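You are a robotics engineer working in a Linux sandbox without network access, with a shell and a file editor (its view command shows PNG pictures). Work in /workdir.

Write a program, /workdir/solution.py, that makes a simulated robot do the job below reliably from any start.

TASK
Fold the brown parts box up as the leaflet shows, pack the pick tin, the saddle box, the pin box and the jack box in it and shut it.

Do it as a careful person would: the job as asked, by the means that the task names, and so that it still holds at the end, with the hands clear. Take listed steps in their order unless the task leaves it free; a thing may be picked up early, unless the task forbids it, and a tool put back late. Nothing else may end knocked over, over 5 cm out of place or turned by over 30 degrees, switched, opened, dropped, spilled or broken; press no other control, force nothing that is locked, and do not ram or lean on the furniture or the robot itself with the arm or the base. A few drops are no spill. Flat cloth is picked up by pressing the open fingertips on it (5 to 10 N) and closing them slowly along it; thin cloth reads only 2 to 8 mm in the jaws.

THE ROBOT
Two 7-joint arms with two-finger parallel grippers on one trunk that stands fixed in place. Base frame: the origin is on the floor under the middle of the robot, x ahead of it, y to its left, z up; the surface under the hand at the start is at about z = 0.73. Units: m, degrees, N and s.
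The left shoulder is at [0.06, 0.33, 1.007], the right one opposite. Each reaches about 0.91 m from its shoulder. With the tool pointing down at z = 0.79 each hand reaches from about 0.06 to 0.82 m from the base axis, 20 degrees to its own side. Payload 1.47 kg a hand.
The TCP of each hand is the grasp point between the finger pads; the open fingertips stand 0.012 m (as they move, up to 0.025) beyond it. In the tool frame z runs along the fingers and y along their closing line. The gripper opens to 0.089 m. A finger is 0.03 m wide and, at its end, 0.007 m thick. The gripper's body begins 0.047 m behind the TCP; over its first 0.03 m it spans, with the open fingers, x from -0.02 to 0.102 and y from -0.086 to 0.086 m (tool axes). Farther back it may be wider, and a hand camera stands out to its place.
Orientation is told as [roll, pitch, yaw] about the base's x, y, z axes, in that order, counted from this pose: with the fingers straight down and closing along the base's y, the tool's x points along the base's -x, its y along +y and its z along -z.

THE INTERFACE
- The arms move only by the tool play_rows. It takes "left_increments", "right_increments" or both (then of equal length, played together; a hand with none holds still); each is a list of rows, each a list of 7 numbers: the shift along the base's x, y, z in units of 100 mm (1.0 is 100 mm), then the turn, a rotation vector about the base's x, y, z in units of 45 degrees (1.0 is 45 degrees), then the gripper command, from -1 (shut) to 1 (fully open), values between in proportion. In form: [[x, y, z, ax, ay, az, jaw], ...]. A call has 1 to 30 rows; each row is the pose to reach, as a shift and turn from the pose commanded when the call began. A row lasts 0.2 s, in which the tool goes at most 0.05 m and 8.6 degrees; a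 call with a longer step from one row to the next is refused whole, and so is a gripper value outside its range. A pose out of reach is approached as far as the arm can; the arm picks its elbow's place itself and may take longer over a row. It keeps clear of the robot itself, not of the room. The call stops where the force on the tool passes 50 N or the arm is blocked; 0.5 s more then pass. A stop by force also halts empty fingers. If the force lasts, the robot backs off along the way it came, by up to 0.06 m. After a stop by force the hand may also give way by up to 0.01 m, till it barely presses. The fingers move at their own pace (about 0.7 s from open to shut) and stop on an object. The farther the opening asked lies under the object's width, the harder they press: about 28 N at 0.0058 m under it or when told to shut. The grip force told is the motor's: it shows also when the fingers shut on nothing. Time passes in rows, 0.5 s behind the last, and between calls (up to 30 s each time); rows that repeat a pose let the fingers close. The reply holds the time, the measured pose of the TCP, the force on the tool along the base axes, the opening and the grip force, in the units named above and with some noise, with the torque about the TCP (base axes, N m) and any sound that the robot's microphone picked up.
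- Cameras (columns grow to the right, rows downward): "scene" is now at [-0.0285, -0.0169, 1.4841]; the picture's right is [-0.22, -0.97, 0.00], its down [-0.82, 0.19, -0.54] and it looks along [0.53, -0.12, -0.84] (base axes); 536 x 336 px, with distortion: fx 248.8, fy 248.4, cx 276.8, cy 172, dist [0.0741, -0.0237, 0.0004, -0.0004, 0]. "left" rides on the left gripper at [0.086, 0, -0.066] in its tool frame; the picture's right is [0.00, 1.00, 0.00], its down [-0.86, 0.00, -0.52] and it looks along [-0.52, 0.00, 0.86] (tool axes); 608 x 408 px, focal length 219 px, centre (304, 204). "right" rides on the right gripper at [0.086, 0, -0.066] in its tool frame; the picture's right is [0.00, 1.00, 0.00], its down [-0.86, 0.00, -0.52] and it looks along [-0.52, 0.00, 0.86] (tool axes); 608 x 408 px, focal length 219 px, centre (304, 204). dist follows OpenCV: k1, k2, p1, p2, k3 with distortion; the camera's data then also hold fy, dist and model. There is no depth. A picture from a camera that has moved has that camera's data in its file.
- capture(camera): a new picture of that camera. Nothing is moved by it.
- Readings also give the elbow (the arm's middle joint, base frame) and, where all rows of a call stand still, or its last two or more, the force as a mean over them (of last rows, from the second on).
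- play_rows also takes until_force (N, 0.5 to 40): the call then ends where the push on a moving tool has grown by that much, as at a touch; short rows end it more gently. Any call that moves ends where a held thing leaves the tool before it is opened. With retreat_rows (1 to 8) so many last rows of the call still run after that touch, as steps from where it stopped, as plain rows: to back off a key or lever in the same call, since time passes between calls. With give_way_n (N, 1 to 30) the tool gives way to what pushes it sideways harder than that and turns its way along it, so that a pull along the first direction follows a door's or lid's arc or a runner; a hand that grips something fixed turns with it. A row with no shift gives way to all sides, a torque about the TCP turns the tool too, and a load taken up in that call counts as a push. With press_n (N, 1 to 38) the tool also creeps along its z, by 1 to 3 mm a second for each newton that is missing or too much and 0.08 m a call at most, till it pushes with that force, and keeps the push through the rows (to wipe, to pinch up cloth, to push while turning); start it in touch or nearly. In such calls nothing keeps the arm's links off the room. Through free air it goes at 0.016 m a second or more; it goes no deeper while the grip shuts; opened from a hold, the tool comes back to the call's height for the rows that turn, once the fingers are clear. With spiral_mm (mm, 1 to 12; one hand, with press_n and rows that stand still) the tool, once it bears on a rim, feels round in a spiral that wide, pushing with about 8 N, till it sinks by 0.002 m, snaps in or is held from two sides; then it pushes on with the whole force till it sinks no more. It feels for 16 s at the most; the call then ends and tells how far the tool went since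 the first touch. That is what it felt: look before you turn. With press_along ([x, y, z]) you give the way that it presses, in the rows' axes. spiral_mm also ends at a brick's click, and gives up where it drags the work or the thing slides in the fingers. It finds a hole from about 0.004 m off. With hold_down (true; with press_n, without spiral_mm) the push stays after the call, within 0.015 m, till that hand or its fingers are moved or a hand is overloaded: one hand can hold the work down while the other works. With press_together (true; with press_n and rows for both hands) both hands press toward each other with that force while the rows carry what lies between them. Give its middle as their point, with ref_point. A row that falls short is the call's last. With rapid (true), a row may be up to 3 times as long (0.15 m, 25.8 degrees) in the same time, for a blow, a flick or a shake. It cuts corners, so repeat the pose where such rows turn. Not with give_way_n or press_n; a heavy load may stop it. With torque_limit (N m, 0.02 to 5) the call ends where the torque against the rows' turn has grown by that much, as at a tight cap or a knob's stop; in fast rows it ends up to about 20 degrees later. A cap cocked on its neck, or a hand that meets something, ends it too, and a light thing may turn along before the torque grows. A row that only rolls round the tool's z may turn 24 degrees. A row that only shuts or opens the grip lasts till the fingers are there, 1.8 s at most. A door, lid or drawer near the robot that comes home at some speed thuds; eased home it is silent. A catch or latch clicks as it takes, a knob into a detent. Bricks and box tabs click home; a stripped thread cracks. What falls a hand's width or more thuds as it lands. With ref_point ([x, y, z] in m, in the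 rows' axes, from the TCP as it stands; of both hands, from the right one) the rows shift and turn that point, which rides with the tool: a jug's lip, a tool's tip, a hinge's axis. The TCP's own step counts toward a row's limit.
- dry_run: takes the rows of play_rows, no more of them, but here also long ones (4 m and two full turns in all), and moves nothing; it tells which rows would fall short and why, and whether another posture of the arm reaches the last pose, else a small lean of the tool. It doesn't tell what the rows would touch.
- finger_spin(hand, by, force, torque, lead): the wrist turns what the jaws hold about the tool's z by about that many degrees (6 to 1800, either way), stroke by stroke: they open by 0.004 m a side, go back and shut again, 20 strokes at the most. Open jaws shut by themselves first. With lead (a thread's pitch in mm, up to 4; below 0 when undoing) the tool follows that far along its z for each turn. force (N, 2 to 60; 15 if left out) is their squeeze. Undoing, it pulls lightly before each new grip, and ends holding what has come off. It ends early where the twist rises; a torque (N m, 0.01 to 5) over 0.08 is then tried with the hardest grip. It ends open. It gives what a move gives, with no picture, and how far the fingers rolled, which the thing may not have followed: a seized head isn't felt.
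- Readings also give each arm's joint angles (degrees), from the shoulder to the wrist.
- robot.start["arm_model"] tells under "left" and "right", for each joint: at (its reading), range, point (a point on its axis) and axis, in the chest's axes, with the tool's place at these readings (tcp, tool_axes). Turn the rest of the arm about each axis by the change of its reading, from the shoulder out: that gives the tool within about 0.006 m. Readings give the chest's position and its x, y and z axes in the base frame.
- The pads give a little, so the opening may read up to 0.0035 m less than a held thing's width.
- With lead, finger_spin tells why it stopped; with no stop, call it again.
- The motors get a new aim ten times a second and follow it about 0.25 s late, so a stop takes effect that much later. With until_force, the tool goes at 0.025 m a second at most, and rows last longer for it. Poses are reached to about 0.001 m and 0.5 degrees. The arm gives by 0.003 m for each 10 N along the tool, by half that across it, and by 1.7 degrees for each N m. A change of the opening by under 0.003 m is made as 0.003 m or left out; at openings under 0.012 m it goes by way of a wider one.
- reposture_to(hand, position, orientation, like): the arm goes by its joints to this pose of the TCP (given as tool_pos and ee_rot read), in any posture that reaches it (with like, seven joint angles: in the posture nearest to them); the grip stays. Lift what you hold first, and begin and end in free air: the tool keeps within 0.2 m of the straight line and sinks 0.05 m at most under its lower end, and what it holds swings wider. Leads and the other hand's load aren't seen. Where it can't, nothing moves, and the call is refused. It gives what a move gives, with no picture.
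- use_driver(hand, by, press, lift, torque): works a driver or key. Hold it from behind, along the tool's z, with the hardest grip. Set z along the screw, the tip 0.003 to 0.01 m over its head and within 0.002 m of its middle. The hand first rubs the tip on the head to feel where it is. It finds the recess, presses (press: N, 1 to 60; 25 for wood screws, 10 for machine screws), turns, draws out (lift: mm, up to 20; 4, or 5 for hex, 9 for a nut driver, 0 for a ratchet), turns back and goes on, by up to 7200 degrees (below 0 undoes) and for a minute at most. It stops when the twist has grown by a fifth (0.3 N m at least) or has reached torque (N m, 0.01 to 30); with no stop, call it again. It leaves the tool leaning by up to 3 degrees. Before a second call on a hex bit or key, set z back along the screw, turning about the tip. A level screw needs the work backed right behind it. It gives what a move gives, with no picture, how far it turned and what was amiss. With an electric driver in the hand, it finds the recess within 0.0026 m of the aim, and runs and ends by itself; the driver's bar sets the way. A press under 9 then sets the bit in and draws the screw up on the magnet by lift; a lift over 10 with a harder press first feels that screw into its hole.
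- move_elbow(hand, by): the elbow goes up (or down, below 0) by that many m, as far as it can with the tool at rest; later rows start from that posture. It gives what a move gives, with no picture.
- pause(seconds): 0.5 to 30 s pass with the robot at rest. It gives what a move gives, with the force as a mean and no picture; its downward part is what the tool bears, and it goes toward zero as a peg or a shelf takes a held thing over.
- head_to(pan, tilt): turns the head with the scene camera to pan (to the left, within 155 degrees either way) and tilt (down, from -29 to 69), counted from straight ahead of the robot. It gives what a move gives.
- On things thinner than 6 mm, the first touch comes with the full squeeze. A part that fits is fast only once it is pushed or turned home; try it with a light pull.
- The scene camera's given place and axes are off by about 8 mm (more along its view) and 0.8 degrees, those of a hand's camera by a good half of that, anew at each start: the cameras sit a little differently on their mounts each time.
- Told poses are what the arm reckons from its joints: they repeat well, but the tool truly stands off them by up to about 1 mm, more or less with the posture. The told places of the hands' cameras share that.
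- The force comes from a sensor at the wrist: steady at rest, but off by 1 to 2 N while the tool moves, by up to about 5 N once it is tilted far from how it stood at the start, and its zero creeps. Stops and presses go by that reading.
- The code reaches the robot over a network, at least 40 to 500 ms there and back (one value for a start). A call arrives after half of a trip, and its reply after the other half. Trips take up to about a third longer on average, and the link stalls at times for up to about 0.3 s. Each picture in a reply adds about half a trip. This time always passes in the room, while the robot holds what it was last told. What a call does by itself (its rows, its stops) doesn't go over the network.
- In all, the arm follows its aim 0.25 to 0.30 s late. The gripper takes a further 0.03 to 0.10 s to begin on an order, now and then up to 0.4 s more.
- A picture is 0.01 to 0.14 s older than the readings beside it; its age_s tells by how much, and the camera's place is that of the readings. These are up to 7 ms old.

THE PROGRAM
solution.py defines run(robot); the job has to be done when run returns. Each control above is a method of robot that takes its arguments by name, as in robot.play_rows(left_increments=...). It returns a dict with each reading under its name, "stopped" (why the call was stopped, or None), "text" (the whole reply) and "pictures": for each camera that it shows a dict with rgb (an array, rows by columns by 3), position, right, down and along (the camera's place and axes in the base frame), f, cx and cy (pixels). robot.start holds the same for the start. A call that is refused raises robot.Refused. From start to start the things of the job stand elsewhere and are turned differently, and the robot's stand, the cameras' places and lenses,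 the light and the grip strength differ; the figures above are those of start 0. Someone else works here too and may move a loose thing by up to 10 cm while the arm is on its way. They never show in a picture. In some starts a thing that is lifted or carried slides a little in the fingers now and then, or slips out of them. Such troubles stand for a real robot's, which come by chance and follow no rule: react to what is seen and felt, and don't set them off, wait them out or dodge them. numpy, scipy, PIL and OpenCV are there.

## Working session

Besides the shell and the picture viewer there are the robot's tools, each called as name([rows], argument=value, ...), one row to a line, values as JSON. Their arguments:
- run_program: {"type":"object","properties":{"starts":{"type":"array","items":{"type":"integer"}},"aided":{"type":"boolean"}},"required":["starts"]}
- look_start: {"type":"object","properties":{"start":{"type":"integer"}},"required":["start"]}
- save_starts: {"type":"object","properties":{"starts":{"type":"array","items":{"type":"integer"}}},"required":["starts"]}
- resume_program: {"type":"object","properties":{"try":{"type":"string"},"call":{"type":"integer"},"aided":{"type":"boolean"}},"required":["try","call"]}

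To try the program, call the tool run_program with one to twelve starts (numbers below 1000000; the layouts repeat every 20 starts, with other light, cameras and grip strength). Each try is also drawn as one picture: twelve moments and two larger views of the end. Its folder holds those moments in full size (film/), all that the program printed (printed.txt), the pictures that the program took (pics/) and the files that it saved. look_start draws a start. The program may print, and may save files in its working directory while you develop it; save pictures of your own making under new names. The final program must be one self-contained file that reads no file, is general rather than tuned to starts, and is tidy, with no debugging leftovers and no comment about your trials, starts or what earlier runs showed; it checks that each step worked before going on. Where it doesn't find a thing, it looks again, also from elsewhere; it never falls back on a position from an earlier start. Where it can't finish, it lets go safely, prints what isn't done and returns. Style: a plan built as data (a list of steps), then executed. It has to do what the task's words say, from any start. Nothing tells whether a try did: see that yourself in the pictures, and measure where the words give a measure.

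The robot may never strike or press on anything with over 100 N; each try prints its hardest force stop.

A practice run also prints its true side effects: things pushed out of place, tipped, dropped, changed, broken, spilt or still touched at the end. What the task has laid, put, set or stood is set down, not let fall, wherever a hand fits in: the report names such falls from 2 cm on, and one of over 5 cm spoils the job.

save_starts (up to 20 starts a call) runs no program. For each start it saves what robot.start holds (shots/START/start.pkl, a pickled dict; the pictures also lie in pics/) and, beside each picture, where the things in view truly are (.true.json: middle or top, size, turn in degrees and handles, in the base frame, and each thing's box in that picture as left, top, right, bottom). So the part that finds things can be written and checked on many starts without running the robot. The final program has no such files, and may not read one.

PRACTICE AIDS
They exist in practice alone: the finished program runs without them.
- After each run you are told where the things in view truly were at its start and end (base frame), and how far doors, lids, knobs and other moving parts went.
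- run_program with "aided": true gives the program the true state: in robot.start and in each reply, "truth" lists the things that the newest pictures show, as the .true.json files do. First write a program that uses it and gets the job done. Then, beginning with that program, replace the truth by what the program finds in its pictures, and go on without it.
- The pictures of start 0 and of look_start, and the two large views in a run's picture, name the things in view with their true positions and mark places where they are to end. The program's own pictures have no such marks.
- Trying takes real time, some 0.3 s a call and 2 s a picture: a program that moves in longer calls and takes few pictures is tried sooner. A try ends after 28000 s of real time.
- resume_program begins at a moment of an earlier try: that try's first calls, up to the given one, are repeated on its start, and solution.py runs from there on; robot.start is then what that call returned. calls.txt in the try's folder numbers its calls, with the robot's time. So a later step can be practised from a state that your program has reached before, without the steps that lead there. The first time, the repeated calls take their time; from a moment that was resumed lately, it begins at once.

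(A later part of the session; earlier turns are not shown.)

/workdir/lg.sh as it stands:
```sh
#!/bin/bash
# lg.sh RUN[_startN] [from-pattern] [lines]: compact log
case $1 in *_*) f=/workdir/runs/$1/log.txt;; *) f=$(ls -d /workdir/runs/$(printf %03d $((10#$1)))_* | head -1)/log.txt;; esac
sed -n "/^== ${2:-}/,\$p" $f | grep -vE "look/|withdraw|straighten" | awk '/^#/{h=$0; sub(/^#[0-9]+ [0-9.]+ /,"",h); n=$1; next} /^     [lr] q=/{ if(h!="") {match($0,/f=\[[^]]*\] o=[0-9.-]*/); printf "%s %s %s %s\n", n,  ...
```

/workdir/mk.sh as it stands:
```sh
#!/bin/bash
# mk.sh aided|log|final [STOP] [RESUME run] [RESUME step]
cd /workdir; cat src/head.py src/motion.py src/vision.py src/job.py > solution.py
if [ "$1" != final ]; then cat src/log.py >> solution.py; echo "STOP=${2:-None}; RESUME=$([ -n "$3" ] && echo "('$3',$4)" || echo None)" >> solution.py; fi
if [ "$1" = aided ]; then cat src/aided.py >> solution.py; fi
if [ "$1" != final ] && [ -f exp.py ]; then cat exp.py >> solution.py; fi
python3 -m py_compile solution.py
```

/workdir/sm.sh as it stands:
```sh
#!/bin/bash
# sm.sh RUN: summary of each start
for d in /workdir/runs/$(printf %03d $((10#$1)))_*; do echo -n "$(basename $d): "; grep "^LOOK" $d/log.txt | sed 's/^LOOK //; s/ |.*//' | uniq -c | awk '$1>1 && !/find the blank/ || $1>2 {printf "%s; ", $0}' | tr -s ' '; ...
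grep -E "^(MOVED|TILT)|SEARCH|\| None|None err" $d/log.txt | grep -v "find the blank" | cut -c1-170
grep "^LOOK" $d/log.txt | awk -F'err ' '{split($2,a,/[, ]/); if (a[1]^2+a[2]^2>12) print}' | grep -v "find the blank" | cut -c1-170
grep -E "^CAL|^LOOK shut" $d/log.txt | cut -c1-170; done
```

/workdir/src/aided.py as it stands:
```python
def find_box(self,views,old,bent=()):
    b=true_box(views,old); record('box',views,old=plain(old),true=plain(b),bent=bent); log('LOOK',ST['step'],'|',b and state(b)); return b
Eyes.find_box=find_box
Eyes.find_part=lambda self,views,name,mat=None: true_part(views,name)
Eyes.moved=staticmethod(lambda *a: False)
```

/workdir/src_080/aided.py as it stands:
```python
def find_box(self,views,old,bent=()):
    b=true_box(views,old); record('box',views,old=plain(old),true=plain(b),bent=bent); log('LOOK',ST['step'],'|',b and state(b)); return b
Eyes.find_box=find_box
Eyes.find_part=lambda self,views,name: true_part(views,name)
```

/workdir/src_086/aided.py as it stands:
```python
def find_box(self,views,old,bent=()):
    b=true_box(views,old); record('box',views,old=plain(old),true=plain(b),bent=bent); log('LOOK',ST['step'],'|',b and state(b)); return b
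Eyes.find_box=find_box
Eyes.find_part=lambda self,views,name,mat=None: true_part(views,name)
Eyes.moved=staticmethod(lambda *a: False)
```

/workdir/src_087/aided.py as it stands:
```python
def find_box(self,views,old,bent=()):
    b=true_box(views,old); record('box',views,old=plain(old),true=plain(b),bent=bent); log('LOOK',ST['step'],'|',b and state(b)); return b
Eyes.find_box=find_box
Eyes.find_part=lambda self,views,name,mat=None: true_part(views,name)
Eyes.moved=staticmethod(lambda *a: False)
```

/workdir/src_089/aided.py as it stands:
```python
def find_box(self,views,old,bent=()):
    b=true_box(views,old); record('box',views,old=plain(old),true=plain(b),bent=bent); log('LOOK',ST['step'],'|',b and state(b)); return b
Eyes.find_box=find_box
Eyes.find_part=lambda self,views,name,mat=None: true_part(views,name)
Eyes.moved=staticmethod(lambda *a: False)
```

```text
truly, at the start (base frame, m): brown parts box middle [0.365, 0.145, 0.732], turned -45.0 degrees; pick tin middle [0.482, -0.04, 0.738], turned 28.0 degrees; brown parts box inside top [0.367, 0.146, 0.733], turned -45.0 degrees; saddle box middle [0.579, -0.193, 0.738], turned -82.0 degrees; pin box middle [0.569, 0.005, 0.738], turned 90.0 degrees; jack box middle [0.352, -0.156, 0.739], turned -95.0 degrees; thumb nut middle [0.508, -0.472, 0.896], turned -90.0 degrees; brown parts box back wall middle [0.432, 0.211, 0.732], turned to -0.1 degrees (shut 90.0, open 0.0); brown parts box right back ear middle [0.51, 0.132, 0.732], turned to -0.0 degrees (shut 90.0, open 0.0); brown parts box right side middle [0.444, 0.066, 0.732], turned to -0.0 degrees (shut 90.0, open 0.0); thumb nut middle [0.564, -0.472, 0.896], turned -90.0 degrees; brown parts box right front ear middle [0.376, -0.001, 0.732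], turned to -0.0 degrees (shut 90.0, open 0.0); brown parts box lid middle [0.495, 0.273, 0.731], turned to 0.1 degrees (shut 90.0, open 0.0); brown parts box right lid wing middle [0.568, 0.204, 0.731], turned to 0.0 degrees (shut 90.0, open 0.0); brown parts box left back ear middle [0.354, 0.289, 0.732], turned to -0.0 degrees (shut 90.0, open 0.0); brown parts box front wall middle [0.299, 0.079, 0.732], turned to -0.0 degrees (shut 90.0, open 0.0)
truly, at the end (base frame, m): thumb nut middle [0.508, -0.472, 0.896], turned -90.0 degrees; thumb nut middle [0.564, -0.472, 0.896], turned -90.0 degrees; brown parts box wall top middle [0.439, -0.104, 0.781], turned to 89.1 degrees (shut 90.0, open 0.0); brown parts box front wall middle [0.439, -0.107, 0.756], turned to 89.4 degrees (shut 90.0, open 0.0); brown parts box inner wall middle [0.439, -0.1, 0.756], turned to 90.1 degrees (shut 90.0, open 0.0); brown parts box lid flap middle [0.439, -0.095, 0.758], turned to 86.0 degrees (shut 90.0, open 0.0); valve middle [0.536, -0.548, 0.833], turned -90.0 degrees; valve cage middle [0.536, -0.56, 0.855], turned -90.0 degrees; brown parts box lid middle [0.441, -0.031, 0.779], turned to 93.7 degrees (shut 90.0, open 0.0); brown parts box right side middle [0.527, -0.04, 0.756], turned to 89.7 degrees (shut 90.0, open 0.0); brown parts box right lid wing middle [0.524, -0.035, 0.761], turned to 87.8 degrees (shut 90.0, open 0.0); folded teal t-shirt middle [0.533, 0.633, 0.761], turned -89.0 degrees; valve amp middle [0.562, -0.56, 0.814], turned -90.0 degrees; burnt valve middle [0.536, -0.606, 0.833], turned -90.0 degrees; folded teal t-shirt middle [0.536, 0.637, 0.74], turned -91.0 degrees; brown parts box left lid wing middle [0.358, -0.031, 0.761], turned to 87.9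 degrees (shut 90.0, open 0.0)
truly, parts that move: brown parts box back wall turns from 90 (shut) to 0 (open) degrees: -0.1 at the start, -0.7 to 90.6 on the way, 87.5 at the end; brown parts box right back ear turns from 90 (shut) to 0 (open) degrees: -0 at the start, -33.2 to 148.5 on the way, 89.4 at the end; brown parts box right side turns from 90 (shut) to 0 (open) degrees: -0 at the start, -0 to 149.7 on the way, 89.7 at the end; brown parts box right front ear turns from 90 (shut) to 0 (open) degrees: -0 at the start, -32.7 to 135.5 on the way, 89.6 at the end; brown parts box lid turns from 90 (shut) to 0 (open) degrees: 0.1 at the start, -0.1 to 93.7 on the way, 93.7 at the end; brown parts box right lid wing turns from 90 (shut) to 0 (open) degrees: 0 at the start, 0 to 150.1 on the way, 87.8 at the end; brown parts box left back ear turns from 90 (shut) to 0 (open) degrees: -0 at the start, -38.5 to 150 on the way, 89.4 at the end; brown parts box front wall turns from 90 (shut) to 0 (open) degrees: -0 at the start, -0 to 90.5 on the way, 89.4 at the end
pack the pick tin: stopped in row 7 (right hand): the held thing left the tool; the commanded pose is now the measured one
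The box is folded, packed and shut.

start 109: the program ran to its end; ended at 780 s after 388 calls; force stops 0; side effects: none; picture: runs/090_start109/film.png
truly, at the start (base frame, m): brown parts box middle [0.461, 0.208, 0.732], turned 53.0 degrees; pick tin middle [0.43, -0.11, 0.738], turned -93.0 degrees; brown parts box inside top [0.46, 0.209, 0.733], turned 53.0 degrees; saddle box middle [0.522, -0.253, 0.738], turned -178.0 degrees; pin box middle [0.74, 0.011, 0.738], turned 177.0 degrees; jack box middle [0.548, -0.08, 0.739], turned -140.0 degrees; brown parts box front wall middle [0.536, 0.151, 0.732], turned to -0.0 degrees (shut 90.0, open 0.0); brown parts box wall top middle [0.558, 0.134, 0.732], turned to 0.0 degrees (shut 90.0, open 0.0); brown parts box inner wall middle [0.58, 0.118, 0.732], turned to 0.0 degrees (shut 90.0, open 0.0); brown parts box right front ear middle [0.604, 0.239, 0.732], turned to -0.0 degrees (shut 90.0, open 0.0); brown parts box right side middle [0.528, 0.296, 0.732], turned to -0.0 degrees (shut 90.0, open 0.0); brown parts box left front ear middle [0.47, 0.062, 0.732], turned to -0.0 degrees (shut 90.0, open 0.0); brown parts box left side middle [0.394, 0.119, 0.732], turned to -0.0 degrees (shut 90.0, open 0.0); brown parts box back wall middle [0.386, 0.264, 0.732], turned to -0.1 degrees (shut 90.0, open 0.0); brown parts box right back ear middle [0.453, 0.352, 0.732], turned to -0.0 degrees (shut 90.0, open 0.0); brown parts box left back ear middle [0.32, 0.175, 0.732], turned to -0.0 degrees (shut 90.0, open 0.0)
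truly, at the end (base frame, m): brown parts box middle [0.436, 0.034, 0.731], turned -1.0 degrees; pick tin middle [0.375, -0.35, 0.738], turned -90.0 degrees; brown parts box inside top [0.436, 0.036, 0.733], turned -1.0 degrees; saddle box middle [0.475, -0.349, 0.738], turned 180.0 degrees; pin box middle [0.374, -0.449, 0.738], turned -90.0 degrees; jack box middle [0.465, -0.438, 0.739], turned -90.0 degrees; brown parts box wall top middle [0.434, -0.065, 0.773], turned to 41.3 degrees (shut 90.0, open 0.0); brown parts box inner wall middle [0.435, -0.042, 0.785], turned to 66.0 degrees (shut 90.0, open 0.0); brown parts box lid flap middle [0.441, 0.301, 0.731], turned to -0.0 degrees (shut 90.0, open 0.0); brown parts box right front ear middle [0.493, -0.035, 0.758], turned to 84.9 degrees (shut 90.0, open 0.0); brown parts box front wall middle [0.434, -0.05, 0.751], turned to 51.4 degrees (shut 90.0, open 0.0); brown parts box right lid wing middle [0.54, 0.218, 0.732], turned to 0.1 degrees (shut 90.0, open 0.0); brown parts box lid middle [0.439, 0.217, 0.732], turned to -0.0 degrees (shut 90.0, open 0.0); brown parts box left front ear middle [0.376, -0.033, 0.758], turned to 84.8 degrees (shut 90.0, open 0.0); brown parts box right side middle [0.524, 0.033, 0.756], turned to 87.0 degrees (shut 90.0, open 0.0); brown parts box right back ear middle [0.498, 0.102, 0.757], turned to 83.0 degrees (shut 90.0, open 0.0)
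truly, parts that move: brown parts box front wall turns from 90 (shut) to 0 (open) degrees: -0 at the start, -0 to 90.5 on the way, 51.4 at the end; brown parts box wall top turns from 90 (shut) to 0 (open) degrees: 0 at the start, 0 to 89.6 on the way, 41.3 at the end; brown parts box inner wall turns from 90 (shut) to 0 (open) degrees: 0 at the start, -1.6 to 115.2 on the way, 66 at the end; brown parts box right front ear turns from 90 (shut) to 0 (open) degrees: -0 at the start, -27.8 to 135.7 on the way, 84.9 at the end; brown parts box right side turns from 90 (shut) to 0 (open) degrees: -0 at the start, -0 to 148.4 on the way, 87 at the end; brown parts box left front ear turns from 90 (shut) to 0 (open) degrees: -0 at the start, -27.8 to 134.5 on the way, 84.8 at the end; brown parts box left side turns from 90 (shut) to 0 (open) degrees: -0 at the start, -0 to 148.3 on the way, 86.8 at the end; brown parts box back wall turns from 90 (shut) to 0 (open) degrees: -0.1 at the start, -0.2 to 0.8 on the way, 0 at the end
Not done: roll the inner wall into its slots; press the tabs home; fold the back wall up; bring the flap to the left hand; fold the lid's flap; turn the wings to the hands; fold the left lid wing; fold the right lid wing; set the tray down; bring the tray to the parts; make sure of the tabs; pack the pick tin; pack the saddle box; pack the pin box; pack the jack box; shut the lid
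```

View /workdir/runs/090_start104/film.png

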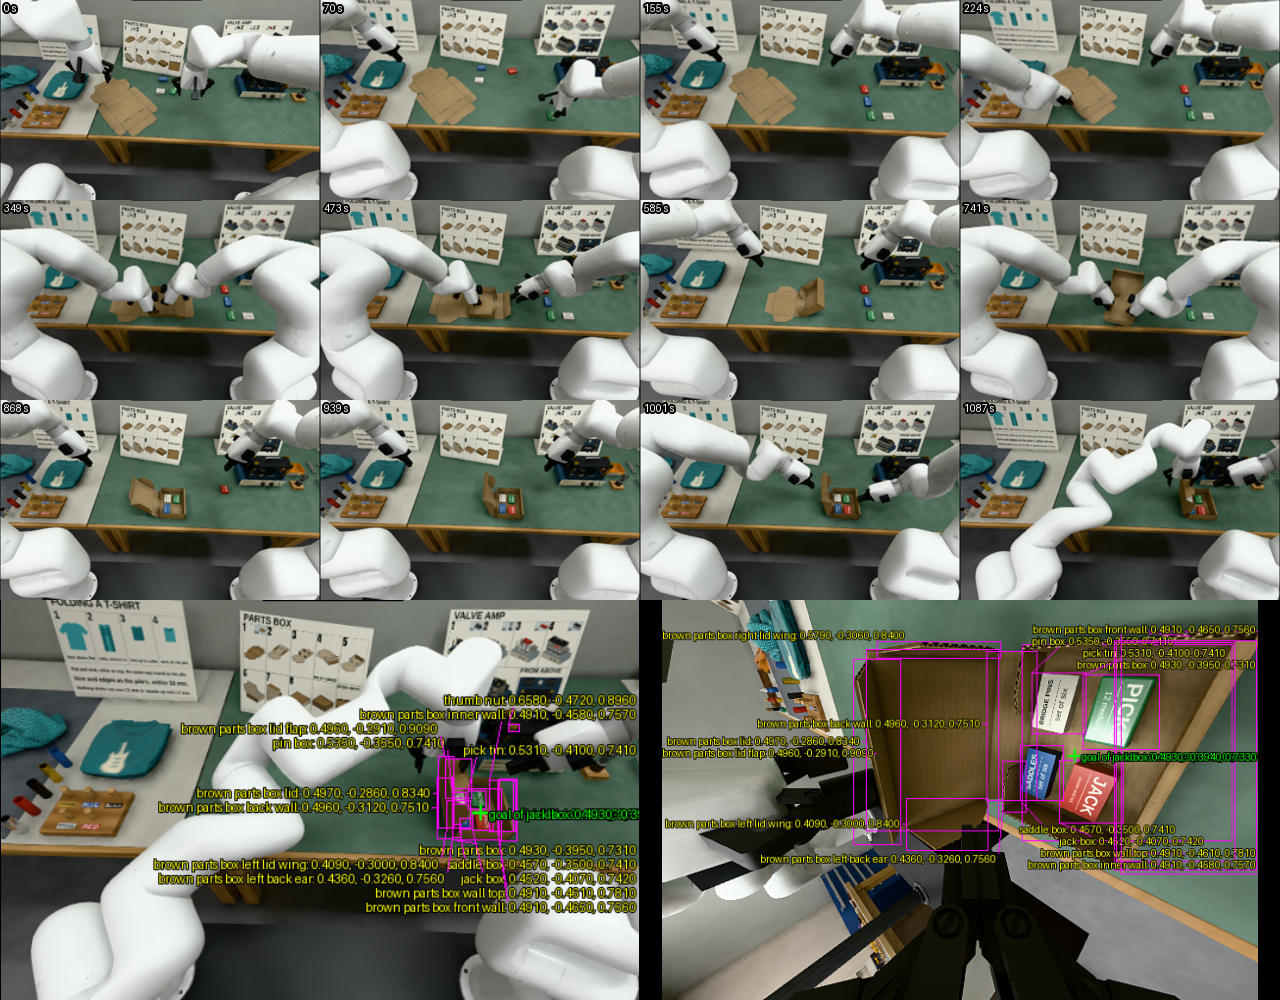

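View /workdir/runs/090_start109/film.png

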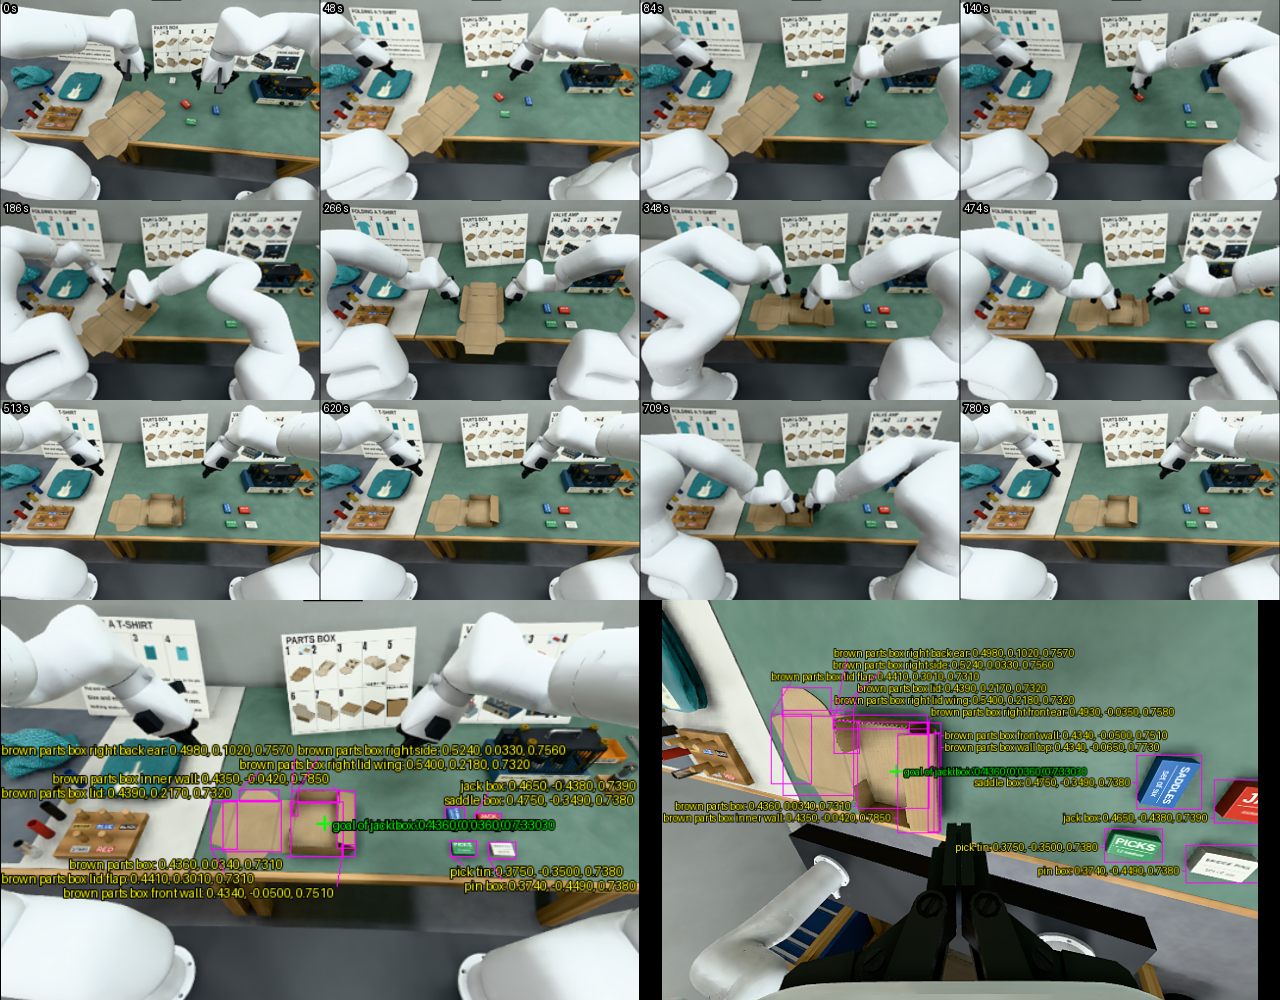

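```bash
cd /workdir && tail -90 runs/090_start104/calls.txt | cut -c1-200; ls runs/090_start104
```

```text
489 886.9 s play_rows
490 887.9 s play_rows
491 889.2 s play_rows
492 893.6 s play_rows
493 895.0 s reposture_to
494 895.1 s capture
495 895.1 s capture
496 895.2 s capture
497 901.4 s play_rows
498 901.4 s capture
499 903.3 s play_rows
500 904.5 s play_rows
501 908.3 s play_rows
502 909.9 s play_rows
503 912.7 s play_rows
504 915.6 s play_rows
505 917.5 s play_rows
506 918.8 s play_rows
507 920.6 s play_rows
508 921.6 s play_rows
509 922.5 s play_rows
510 923.4 s play_rows
511 929.9 s pause
512 933.3 s play_rows
513 937.1 s play_rows
514 938.4 s reposture_to
515 938.5 s capture
516 938.6 s capture
517 938.7 s capture
518 951.9 s play_rows
519 952.0 s capture
520 953.8 s play_rows
521 955.0 s play_rows
522 958.1 s play_rows
523 959.7 s play_rows
524 962.5 s play_rows
525 966.1 s play_rows
526 969.0 s play_rows
527 970.2 s play_rows
528 972.0 s play_rows
529 973.0 s play_rows
530 973.8 s play_rows
531 974.6 s play_rows
532 981.2 s pause
533 984.6 s play_rows
534 988.2 s play_rows
535 989.6 s reposture_to
536 989.7 s capture
537 989.7 s capture
538 989.9 s capture
539 1001.3 s play_rows
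540 1001.3 s capture
541 1003.2 s play_rows
542 1004.4 s play_rows
543 1007.5 s play_rows
544 1009.1 s play_rows
545 1012.8 s play_rows
546 1015.6 s play_rows
547 1017.0 s play_rows
548 1018.4 s play_rows
549 1020.2 s play_rows
550 1021.2 s play_rows
551 1022.0 s play_rows
552 1022.8 s play_rows
553 1029.4 s pause
554 1032.8 s play_rows
555 1036.6 s play_rows
556 1037.9 s reposture_to
557 1038.0 s capture
558 1038.1 s capture
559 1038.2 s capture
560 1050.4 s play_rows
561 1050.4 s capture
562 1052.3 s play_rows
563 1053.5 s play_rows
564 1056.5 s play_rows
565 1058.1 s play_rows
566 1060.9 s play_rows
567 1063.8 s play_rows
568 1065.2 s play_rows
569 1067.0 s play_rows
570 1068.8 s play_rows
571 1069.8 s play_rows
572 1070.6 s play_rows
573 1071.7 s play_rows
574 1078.2 s pause
575 1081.6 s play_rows
576 1082.8 s play_rows
577 1085.7 s play_rows
578 1086.9 s play_rows
calls.txt
film
film.png
pics
printed.txt
solution.py
```

```bash
cd /workdir && cp -r src src_090 && ./mk.sh log && ls runs/090_start104/pics | grep png | tail -24 | tr '\n' ' '
```

```text
503_right.png 505_right.png 510_left.png 517_scene.png 518_left.png 519_right.png 521_right.png 526_left.png 534_scene.png 535_left.png 536_right.png 538_scene.png 555_scene.png 556_left.png 557_right.png 559_scene.png 576_scene.png 577_left.png 578_right.png 580_scene.png 597_scene.png 598_left.png 599_right.png 601_scene.png 
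```

run_program(starts=[104,109], aided=true)

```text
start 104: the program ran to its end; ended at 915 s after 503 calls; force stops 0; side effects: none; picture: runs/091_start104/film.png
truly, at the start (base frame, m): brown parts box middle [0.526, 0.233, 0.732], turned -46.0 degrees; pick tin middle [0.672, -0.031, 0.738], turned 162.0 degrees; brown parts box inside top [0.527, 0.235, 0.733], turned -46.0 degrees; saddle box middle [0.774, 0.041, 0.738], turned -88.0 degrees; pin box middle [0.665, 0.05, 0.738], turned 87.0 degrees; jack box middle [0.754, -0.162, 0.739], turned 108.0 degrees; brown parts box left side middle [0.448, 0.313, 0.732], turned to -0.0 degrees (shut 90.0, open 0.0); brown parts box right front ear middle [0.535, 0.088, 0.732], turned to -0.0 degrees (shut 90.0, open 0.0); brown parts box left front ear middle [0.38, 0.247, 0.732], turned to -0.0 degrees (shut 90.0, open 0.0); brown parts box left back ear middle [0.516, 0.378, 0.732], turned to -0.0 degrees (shut 90.0, open 0.0); brown parts box inner wall middle [0.419, 0.13, 0.732], turned to 0.0 degrees (shut 90.0, open 0.0); brown parts box front wall middle [0.458, 0.168, 0.732], turned to -0.0 degrees (shut 90.0, open 0.0); brown parts box wall top middle [0.438, 0.149, 0.732], turned to 0.0 degrees (shut 90.0, open 0.0); brown parts box back wall middle [0.593, 0.299, 0.732], turned to -0.1 degrees (shut 90.0, open 0.0); brown parts box left lid wing middle [0.589, 0.434, 0.731], turned to 0.0 degrees (shut 90.0, open 0.0); brown parts box right side middle [0.603, 0.153, 0.732], turned to -0.0 degrees (shut 90.0, open 0.0)
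truly, at the end (base frame, m): thumb nut middle [0.658, -0.472, 0.896], turned -90.0 degrees; brown parts box wall top middle [0.481, -0.102, 0.781], turned to 87.6 degrees (shut 90.0, open 0.0); brown parts box front wall middle [0.481, -0.106, 0.756], turned to 89.4 degrees (shut 90.0, open 0.0); brown parts box inner wall middle [0.481, -0.098, 0.757], turned to 91.5 degrees (shut 90.0, open 0.0); brown parts box lid flap middle [0.481, -0.094, 0.758], turned to 87.1 degrees (shut 90.0, open 0.0); brown parts box lid middle [0.483, -0.03, 0.779], turned to 92.7 degrees (shut 90.0, open 0.0); valve middle [0.686, -0.548, 0.833], turned -90.0 degrees; brown parts box right lid wing middle [0.565, -0.034, 0.761], turned to 87.8 degrees (shut 90.0, open 0.0); brown parts box right side middle [0.569, -0.038, 0.756], turned to 89.3 degrees (shut 90.0, open 0.0); valve cage middle [0.686, -0.56, 0.855], turned -90.0 degrees; folded teal t-shirt middle [0.683, 0.633, 0.761], turned -89.0 degrees; brown parts box left lid wing middle [0.4, -0.031, 0.761], turned to 87.9 degrees (shut 90.0, open 0.0); brown parts box left side middle [0.396, -0.035, 0.756], turned to 89.9 degrees (shut 90.0, open 0.0); burnt valve middle [0.686, -0.606, 0.833], turned -90.0 degrees; slide stand middle [0.443, 0.65, 0.759], turned -90.0 degrees; folded teal t-shirt middle [0.686, 0.637, 0.74], turned -91.0 degrees
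truly, parts that move: brown parts box left side turns from 90 (shut) to 0 (open) degrees: -0 at the start, -0 to 148.3 on the way, 89.9 at the end; brown parts box right front ear turns from 90 (shut) to 0 (open) degrees: -0 at the start, -29.4 to 133.7 on the way, 89.6 at the end; brown parts box left front ear turns from 90 (shut) to 0 (open) degrees: -0 at the start, -27.8 to 139.1 on the way, 89.6 at the end; brown parts box left back ear turns from 90 (shut) to 0 (open) degrees: -0 at the start, -27.8 to 151.4 on the way, 89.5 at the end; brown parts box inner wall turns from 90 (shut) to 0 (open) degrees: 0 at the start, -2.7 to 111.9 on the way, 91.5 at the end; brown parts box front wall turns from 90 (shut) to 0 (open) degrees: -0 at the start, -0 to 90.5 on the way, 89.4 at the end; brown parts box wall top turns from 90 (shut) to 0 (open) degrees: 0 at the start, 0 to 91.8 on the way, 87.6 at the end; brown parts box back wall turns from 90 (shut) to 0 (open) degrees: -0.1 at the start, -0.2 to 90.6 on the way, 88.2 at the end
The box is folded, packed and shut.
sim 915 calls 503

start 109: the program ran to its end; ended at 1203 s after 609 calls; force stops 0; side effects: none; picture: runs/091_start109/film.png
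truly, at the start (base frame, m): brown parts box middle [0.461, 0.208, 0.732], turned 53.0 degrees; pick tin middle [0.43, -0.11, 0.738], turned -93.0 degrees; brown parts box inside top [0.46, 0.209, 0.733], turned 53.0 degrees; saddle box middle [0.522, -0.253, 0.738], turned -178.0 degrees; pin box middle [0.74, 0.011, 0.738], turned 177.0 degrees; jack box middle [0.548, -0.08, 0.739], turned -140.0 degrees; brown parts box front wall middle [0.536, 0.151, 0.732], turned to -0.0 degrees (shut 90.0, open 0.0); brown parts box wall top middle [0.558, 0.134, 0.732], turned to 0.0 degrees (shut 90.0, open 0.0); brown parts box inner wall middle [0.58, 0.118, 0.732], turned to 0.0 degrees (shut 90.0, open 0.0); brown parts box right front ear middle [0.604, 0.239, 0.732], turned to -0.0 degrees (shut 90.0, open 0.0); brown parts box right side middle [0.528, 0.296, 0.732], turned to -0.0 degrees (shut 90.0, open 0.0); brown parts box left front ear middle [0.47, 0.062, 0.732], turned to -0.0 degrees (shut 90.0, open 0.0); brown parts box left side middle [0.394, 0.119, 0.732], turned to -0.0 degrees (shut 90.0, open 0.0); brown parts box back wall middle [0.386, 0.264, 0.732], turned to -0.1 degrees (shut 90.0, open 0.0); brown parts box right back ear middle [0.453, 0.352, 0.732], turned to -0.0 degrees (shut 90.0, open 0.0); brown parts box left back ear middle [0.32, 0.175, 0.732], turned to -0.0 degrees (shut 90.0, open 0.0)
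truly, at the end (base frame, m): brown parts box middle [0.427, -0.482, 0.731], turned -8.0 degrees; pick tin middle [0.464, -0.488, 0.741], turned 173.0 degrees; brown parts box inside top [0.427, -0.48, 0.733], turned -8.0 degrees; saddle box middle [0.394, -0.43, 0.741], turned 172.0 degrees; pin box middle [0.47, -0.442, 0.741], turned 172.0 degrees; jack box middle [0.385, -0.486, 0.742], turned 171.0 degrees; brown parts box lid flap middle [0.444, -0.351, 0.902], turned to 66.9 degrees (shut 90.0, open 0.0); brown parts box right lid wing middle [0.523, -0.386, 0.837], turned to 87.5 degrees (shut 90.0, open 0.0); thumb nut middle [0.608, -0.522, 0.896], turned -90.0 degrees; brown parts box lid middle [0.443, -0.359, 0.828], turned to 21.8 degrees (shut 90.0, open 0.0); brown parts box right back ear middle [0.494, -0.423, 0.756], turned to 86.4 degrees (shut 90.0, open 0.0); brown parts box left lid wing middle [0.355, -0.362, 0.837], turned to 72.9 degrees (shut 90.0, open 0.0); brown parts box right side middle [0.513, -0.494, 0.756], turned to 89.5 degrees (shut 90.0, open 0.0); brown parts box back wall middle [0.438, -0.397, 0.75], turned to 47.7 degrees (shut 90.0, open 0.0); brown parts box wall top middle [0.418, -0.548, 0.781], turned to 88.9 degrees (shut 90.0, open 0.0); valve cage middle [0.636, -0.61, 0.855], turned -90.0 degrees
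truly, parts that move: brown parts box front wall turns from 90 (shut) to 0 (open) degrees: -0 at the start, -0 to 90.5 on the way, 89.4 at the end; brown parts box wall top turns from 90 (shut) to 0 (open) degrees: 0 at the start, 0 to 89.8 on the way, 88.9 at the end; brown parts box inner wall turns from 90 (shut) to 0 (open) degrees: 0 at the start, -1.6 to 110.5 on the way, 90.3 at the end; brown parts box right front ear turns from 90 (shut) to 0 (open) degrees: -0 at the start, -27.8 to 135 on the way, 89.6 at the end; brown parts box right side turns from 90 (shut) to 0 (open) degrees: -0 at the start, -0 to 148.2 on the way, 89.5 at the end; brown parts box left front ear turns from 90 (shut) to 0 (open) degrees: -0 at the start, -27.8 to 135.6 on the way, 89.6 at the end; brown parts box left side turns from 90 (shut) to 0 (open) degrees: -0 at the start, -0 to 148.3 on the way, 89.1 at the end; brown parts box back wall turns from 90 (shut) to 0 (open) degrees: -0.1 at the start, -0.2 to 90.7 on the way, 47.7 at the end
pack the jack box: stopped in row 13 (right hand): the held thing left the tool; the commanded pose is now the measured one
shut the lid: left hand out of reach, approached as far as the arm can
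shut the lid: left hand out of reach, approached as far as the arm can
Not done: shut the lid
sim 1203 calls 609
```

```bash
cd /workdir && ./sm.sh 91; ./lg.sh 091_start109 "shut the lid" 60; echo; ./lg.sh 091_start104 "shut the lid" 60
```

```text
091_start104: 
CAL s0.88  | err 1.4,-1.7,-0.5 
LOOK shut the lid | (481,-38,-2) LS=88 BW=87 LID=90 FL=88 s0.95 | err -1.1,-1.5,-0.6 WT=88-24
091_start109:  2 pack the jack box; 4 shut the lid; 
LOOK shut the lid | (445,-119,-1) BW=49 LID=19 LW=85 FL=63 s0.91 SEARCH | err -0.4,-2.3,0.1 WT=88-24 BW=77-28 LW=76+9 FL=55+8
LOOK shut the lid | (447,-204,-1) WT=64 s0.92 SEARCH | err -1.2,-1.8,0.2 WT=88-24 BW=76-28 LID=29-9 LW=75+8
LOOK shut the lid | (444,-295,-4) FW=91 LW=81 FL=66 s0.92 SEARCH | err -0.8,-1.9,0.1 WT=88-25 BW=75-26 LID=28-9 LW=73+8
LOOK shut the lid | (437,-389,-5) LS=83 FW=88 BW=53 LID=15 FL=80 s0.81 SEARCH | err 0.3,-1.4,0.4 LS=89-6 WT=88-27 BW=74-21 LID=22-7 LW=73+9 FL=65+15
CAL s0.81  | err -1.7,-1.4,0.4 
LOOK shut the lid | (445,-119,-1) BW=49 LID=19 LW=85 FL=63 s0.91 SEARCH | err -0.4,-2.3,0.1 WT=88-24 BW=77-28 LW=76+9 FL=55+8
LOOK shut the lid | (447,-204,-1) WT=64 s0.92 SEARCH | err -1.2,-1.8,0.2 WT=88-24 BW=76-28 LID=29-9 LW=75+8
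LOOK shut the lid | (444,-295,-4) FW=91 LW=81 FL=66 s0.92 SEARCH | err -0.8,-1.9,0.1 WT=88-25 BW=75-26 LID=28-9 LW=73+8
LOOK shut the lid | (437,-389,-5) LS=83 FW=88 BW=53 LID=15 FL=80 s0.81 SEARCH | err 0.3,-1.4,0.4 LS=89-6 WT=88-27 BW=74-21 LID=22-7 LW=73+9 FL=65+15
== shut the lid (after call 505)
#506 shut_lid/approach/go    l f=[2.3, 0.2, 0.2] o=0.0
#508 shut_lid    r f=[-1.6, -0.5, 8.2] o=0.0
#509 shut_lid    l f=[2.0, -0.1, -0.1] o=0.0
#510 shut_lid    l f=[-0.4, 8.5, 13.2] o=0.0
     T LBE=92 RBE=90 BW=91 LID=41 [447, -35, 731, 0.0, 0]
#511 shut_lid    l f=[2.1, 4.6, 7.8] o=77.5
     T RBE=93 [447, -37, 731, 0.0, 0]
#512 shut_lid    r f=[0.1, -5.1, 0.7] o=0.0
     T LBE=90 RBE=90 BW=89 FL=48 [446, -45, 731, 0.0, 0]
#513 shut_lid    l f=[1.8, 2.2, 7.6] o=78.3
     T LID=44 FL=113 [446, -45, 731, 0.0, 0]
#514 shut_lid    l f=[1.9, 1.4, 4.6] o=78.7
     T FL=58 [446, -45, 731, 0.0, 0]
#515 shut_lid    l f=[0.4, 4.9, 11.6] o=79.4
     T FL=72 [448, -50, 731, 0.0, 0]
#516 shut_lid    r f=[0.5, 0.1, -0.3] o=0.0
     T FL=55 [448, -51, 731, 0.0, 0]
#517 shut_lid    l f=[1.2, 2.0, 4.7] o=78.3
#518 shut_lid    l f=[0.6, 1.5, 3.2] o=77.5
     T LID=38 [446, -90, 731, -1.0, 0]
#519 shut_lid    l f=[-2.1, 7.1, 11.4] o=77.5
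     T LID=40 FL=52 [447, -92, 731, -1.0, 0]
#520 shut_lid/pause ['seconds']   l f=[-0.7, 6.5, 10.7] o=77.5
#521 shut_lid    l f=[1.0, 0.2, 0.0] o=76.0
     T BW=77 LID=29 FL=55 [446, -117, 731, -1.0, 0]
     T RBE=86 LID=22 [446, -117, 731, -1.0, 0]
LOOK shut the lid | (445,-119,-1) BW=49 LID=19 LW=85 FL=63 s0.91 SEARCH | err -0.4,-2.3,0.1 WT=88-24 BW=77-28 LW=76+9 FL=55+8
#527 shut_lid/approach/go    l f=[2.5, 0.0, -0.1] o=0.0
#529 shut_lid    r f=[-2.3, -0.7, 8.4] o=0.0
#530 shut_lid    l f=[2.5, 0.2, -0.2] o=0.0
     T BW=48 [446, -117, 731, -1.0, 0]
#531 shut_lid    l f=[0.8, 6.8, 10.8] o=0.0
     T RBE=90 BW=91 LID=42 [447, -119, 731, -1.0, 0]
#532 shut_lid    l f=[1.3, 4.7, 6.7] o=77.5
#533 shut_lid    r f=[0.4, 0.1, -0.1] o=0.0
#534 shut_lid    l f=[-0.6, 4.4, 10.5] o=78.3
     T FL=117 [448, -130, 731, -1.0, 0]
#535 shut_lid    l f=[1.8, 1.6, 5.2] o=78.7
     T FL=63 [448, -130, 731, -1.0, 0]
#536 shut_lid    l f=[0.1, 4.8, 10.9] o=79.4
     T FL=73 [448, -134, 731, -1.0, 0]
#537 shut_lid    r f=[0.5, 0.0, 0.0] o=0.0
     T FL=60 [448, -135, 731, -1.0, 0]
#538 shut_lid    l f=[1.0, 1.4, 3.9] o=78.3
#539 shut_lid    l f=[0.8, 1.4, 3.4] o=77.9
#540 shut_lid    l f=[-0.4, 3.7, 8.2] o=77.9
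     T FL=61 [449, -177, 731, -1.0, 0]
#541 shut_lid/pause ['seconds']   l f=[0.1, 3.3, 7.8] o=77.9
#542 shut_lid    l f=[0.6, 0.7, 0.0] o=76.0
     T BW=76 LID=29 FL=60 [448, -202, 731, -1.0, 0]
     T RBE=86 [448, -202, 731, -1.0, 0]
LOOK shut the lid | (447,-204,-1) WT=64 s0.92 SEARCH | err -1.2,-1.8,0.2 WT=88-24 BW=76-28 LID=29-9 LW=75+8
#548 shut_lid/approach/go    l f=[2.1, 0.5, 0.0] o=0.0
     T LBE=86 LID=22 [448, -202, 731, -1.0, 0]
#550 shut_lid    r f=[-2.3, -0.2, 9.2] o=0.0
#551 shut_lid    l f=[2.4, 0.9, 0.1] o=0.0
     T BW=49 [448, -202, 731, -1.0, 0]
#552 shut_lid    l f=[0.5, 6.3, 9.8] o=0.0
     T LBE=90 RBE=90 BW=91 LID=42 [450, -205, 731, -1.0, 0]

== shut the lid (after call 482)
#483 shut_lid/approach/go    l f=[-1.8, -1.9, 0.0] o=0.0
#485 shut_lid    r f=[-1.4, 0.0, 10.0] o=0.0
#486 shut_lid    l f=[-1.6, -1.6, 0.1] o=0.0
#487 shut_lid    l f=[-1.6, -1.2, 2.6] o=0.0
     T LBE=90 RBE=90 BW=90 LID=48 LW=87 [483, -33, 731, 0.0, 0]
#488 shut_lid    l f=[-2.3, 0.6, 3.0] o=76.8
#489 shut_lid    r f=[1.7, 1.6, 0.0] o=0.0
     T LID=46 [483, -38, 731, -1.0, 0]
#490 shut_lid    l f=[-1.2, 1.0, -0.6] o=76.4
     T BW=89 LID=58 FL=103 [483, -34, 731, -1.0, 0]
#491 shut_lid    l f=[-1.1, 2.4, 0.2] o=76.4
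     T LID=68 FL=108 [483, -34, 731, -1.0, 0]
#492 shut_lid    l f=[-2.0, 2.1, 1.5] o=76.0
     T LID=74 FL=104 [482, -33, 731, -1.0, 0]
#493 shut_lid    r f=[2.1, 1.3, 0.1] o=0.0
     T FL=98 [483, -35, 731, -1.0, 0]
#494 shut_lid    l f=[-1.4, 1.0, 2.6] o=76.0
     T LID=82 FL=95 [482, -36, 731, -1.0, 0]
#495 shut_lid    l f=[-0.9, -0.2, 1.5] o=76.0
     T LID=88 FL=91 [482, -36, 731, -1.0, 0]
#496 shut_lid    l f=[-1.2, 0.0, 1.6] o=76.0
     T LID=92 FL=88 [482, -36, 731, -1.0, 0]
#497 shut_lid/pause ['seconds']   l f=[-1.0, 0.0, 0.9] o=76.0
#498 shut_lid    l f=[-0.4, -0.4, -0.5] o=75.6
LOOK shut the lid | (481,-38,-2) LS=88 BW=87 LID=90 FL=88 s0.95 | err -1.1,-1.5,-0.6 WT=88-24
```

```bash
cd /workdir && grep -nE "^LOOK|^==|  T " runs/091_start109/log.txt | sed -n '/fold the left lid wing/,/shut the lid (after/p' | cut -c1-170
```

```text
691:== fold the left lid wing (after call 353)
713:     T LW=46 [556, -6, 778, 78.0, 42]
716:     T LW=19 [556, -6, 778, 78.0, 42]
723:     T LW=51 [556, -6, 778, 78.0, 42]
726:     T LW=83 [556, -6, 778, 78.0, 42]
729:     T LW=41 [556, -6, 778, 78.0, 42]
734:     T LW=143 [556, -6, 778, 78.0, 42]
740:     T LW=83 [556, -6, 778, 78.0, 42]
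749:LOOK fold the left lid wing | (572,-10,78) WT=61 LW=88 s0.95 | err -2.3,-2.2,-0.0 WT=85-24 LW=83+5
750:== fold the right lid wing (after call 380)
768:     T RW=50 [556, -6, 778, 78.0, 42]
771:     T RW=21 [556, -6, 778, 78.0, 42]
778:     T RW=61 [556, -6, 778, 78.0, 42]
781:     T RW=93 [556, -6, 778, 78.0, 42]
784:     T RW=46 [556, -6, 778, 78.0, 42]
789:     T RW=151 [556, -6, 778, 78.0, 42]
795:     T RW=88 [556, -6, 778, 78.0, 42]
802:LOOK fold the right lid wing | (572,-10,78) RW=89 FL=41 s0.95 | err -2.2,-2.4,-0.0 WT=85-23 LW=83+5
803:== set the tray down (after call 404)
810:     T RW=90 [556, -8, 777, 78.0, 41]
813:     T BW=40 [451, -15, 775, 0.0, 40]
816:     T LID=2 [452, -29, 731, 0.0, 0]
819:     T LID=0 RW=88 [452, -30, 731, 0.0, 0]
825:LOOK set the tray down | (450,-32,0) TR=0 s0.95 | err -1.5,-1.7,0.4 WT=85-23
826:== bring the tray to the parts (after call 416)
827:== make sure of the tabs (after call 416)
834:     T WT=87 IW=92 [452, -29, 731, 0.0, 0]
844:LOOK make sure of the tabs | (444,-35,0) FW=94 BW=40 s0.93 | err -1.2,-2.4,0.3 FW=89+5 WT=88-25
845:== pack the pick tin (after call 427)
870:LOOK pack the pick tin | (444,-35,0)  s0.92 | err -1.1,-2.2,0.3 WT=88-25
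871:== pack the saddle box (after call 443)
898:LOOK pack the saddle box | (444,-35,0) LS=87 s0.93 | err -1.4,-2.3,0.3 WT=88-25
899:== pack the pin box (after call 460)
926:LOOK pack the pin box | (444,-35,0)  s0.93 | err -1.5,-1.9,0.3 WT=88-25
927:== pack the jack box (after call 477)
946:LOOK pack the jack box | (444,-35,0) LBE=85 s0.93 | err -1.3,-2.1,0.3 WT=88-25
971:LOOK pack the jack box | (443,-35,0)  s0.92 | err -1.4,-2.4,0.1 WT=88-25
972:== shut the lid (after call 505)
```

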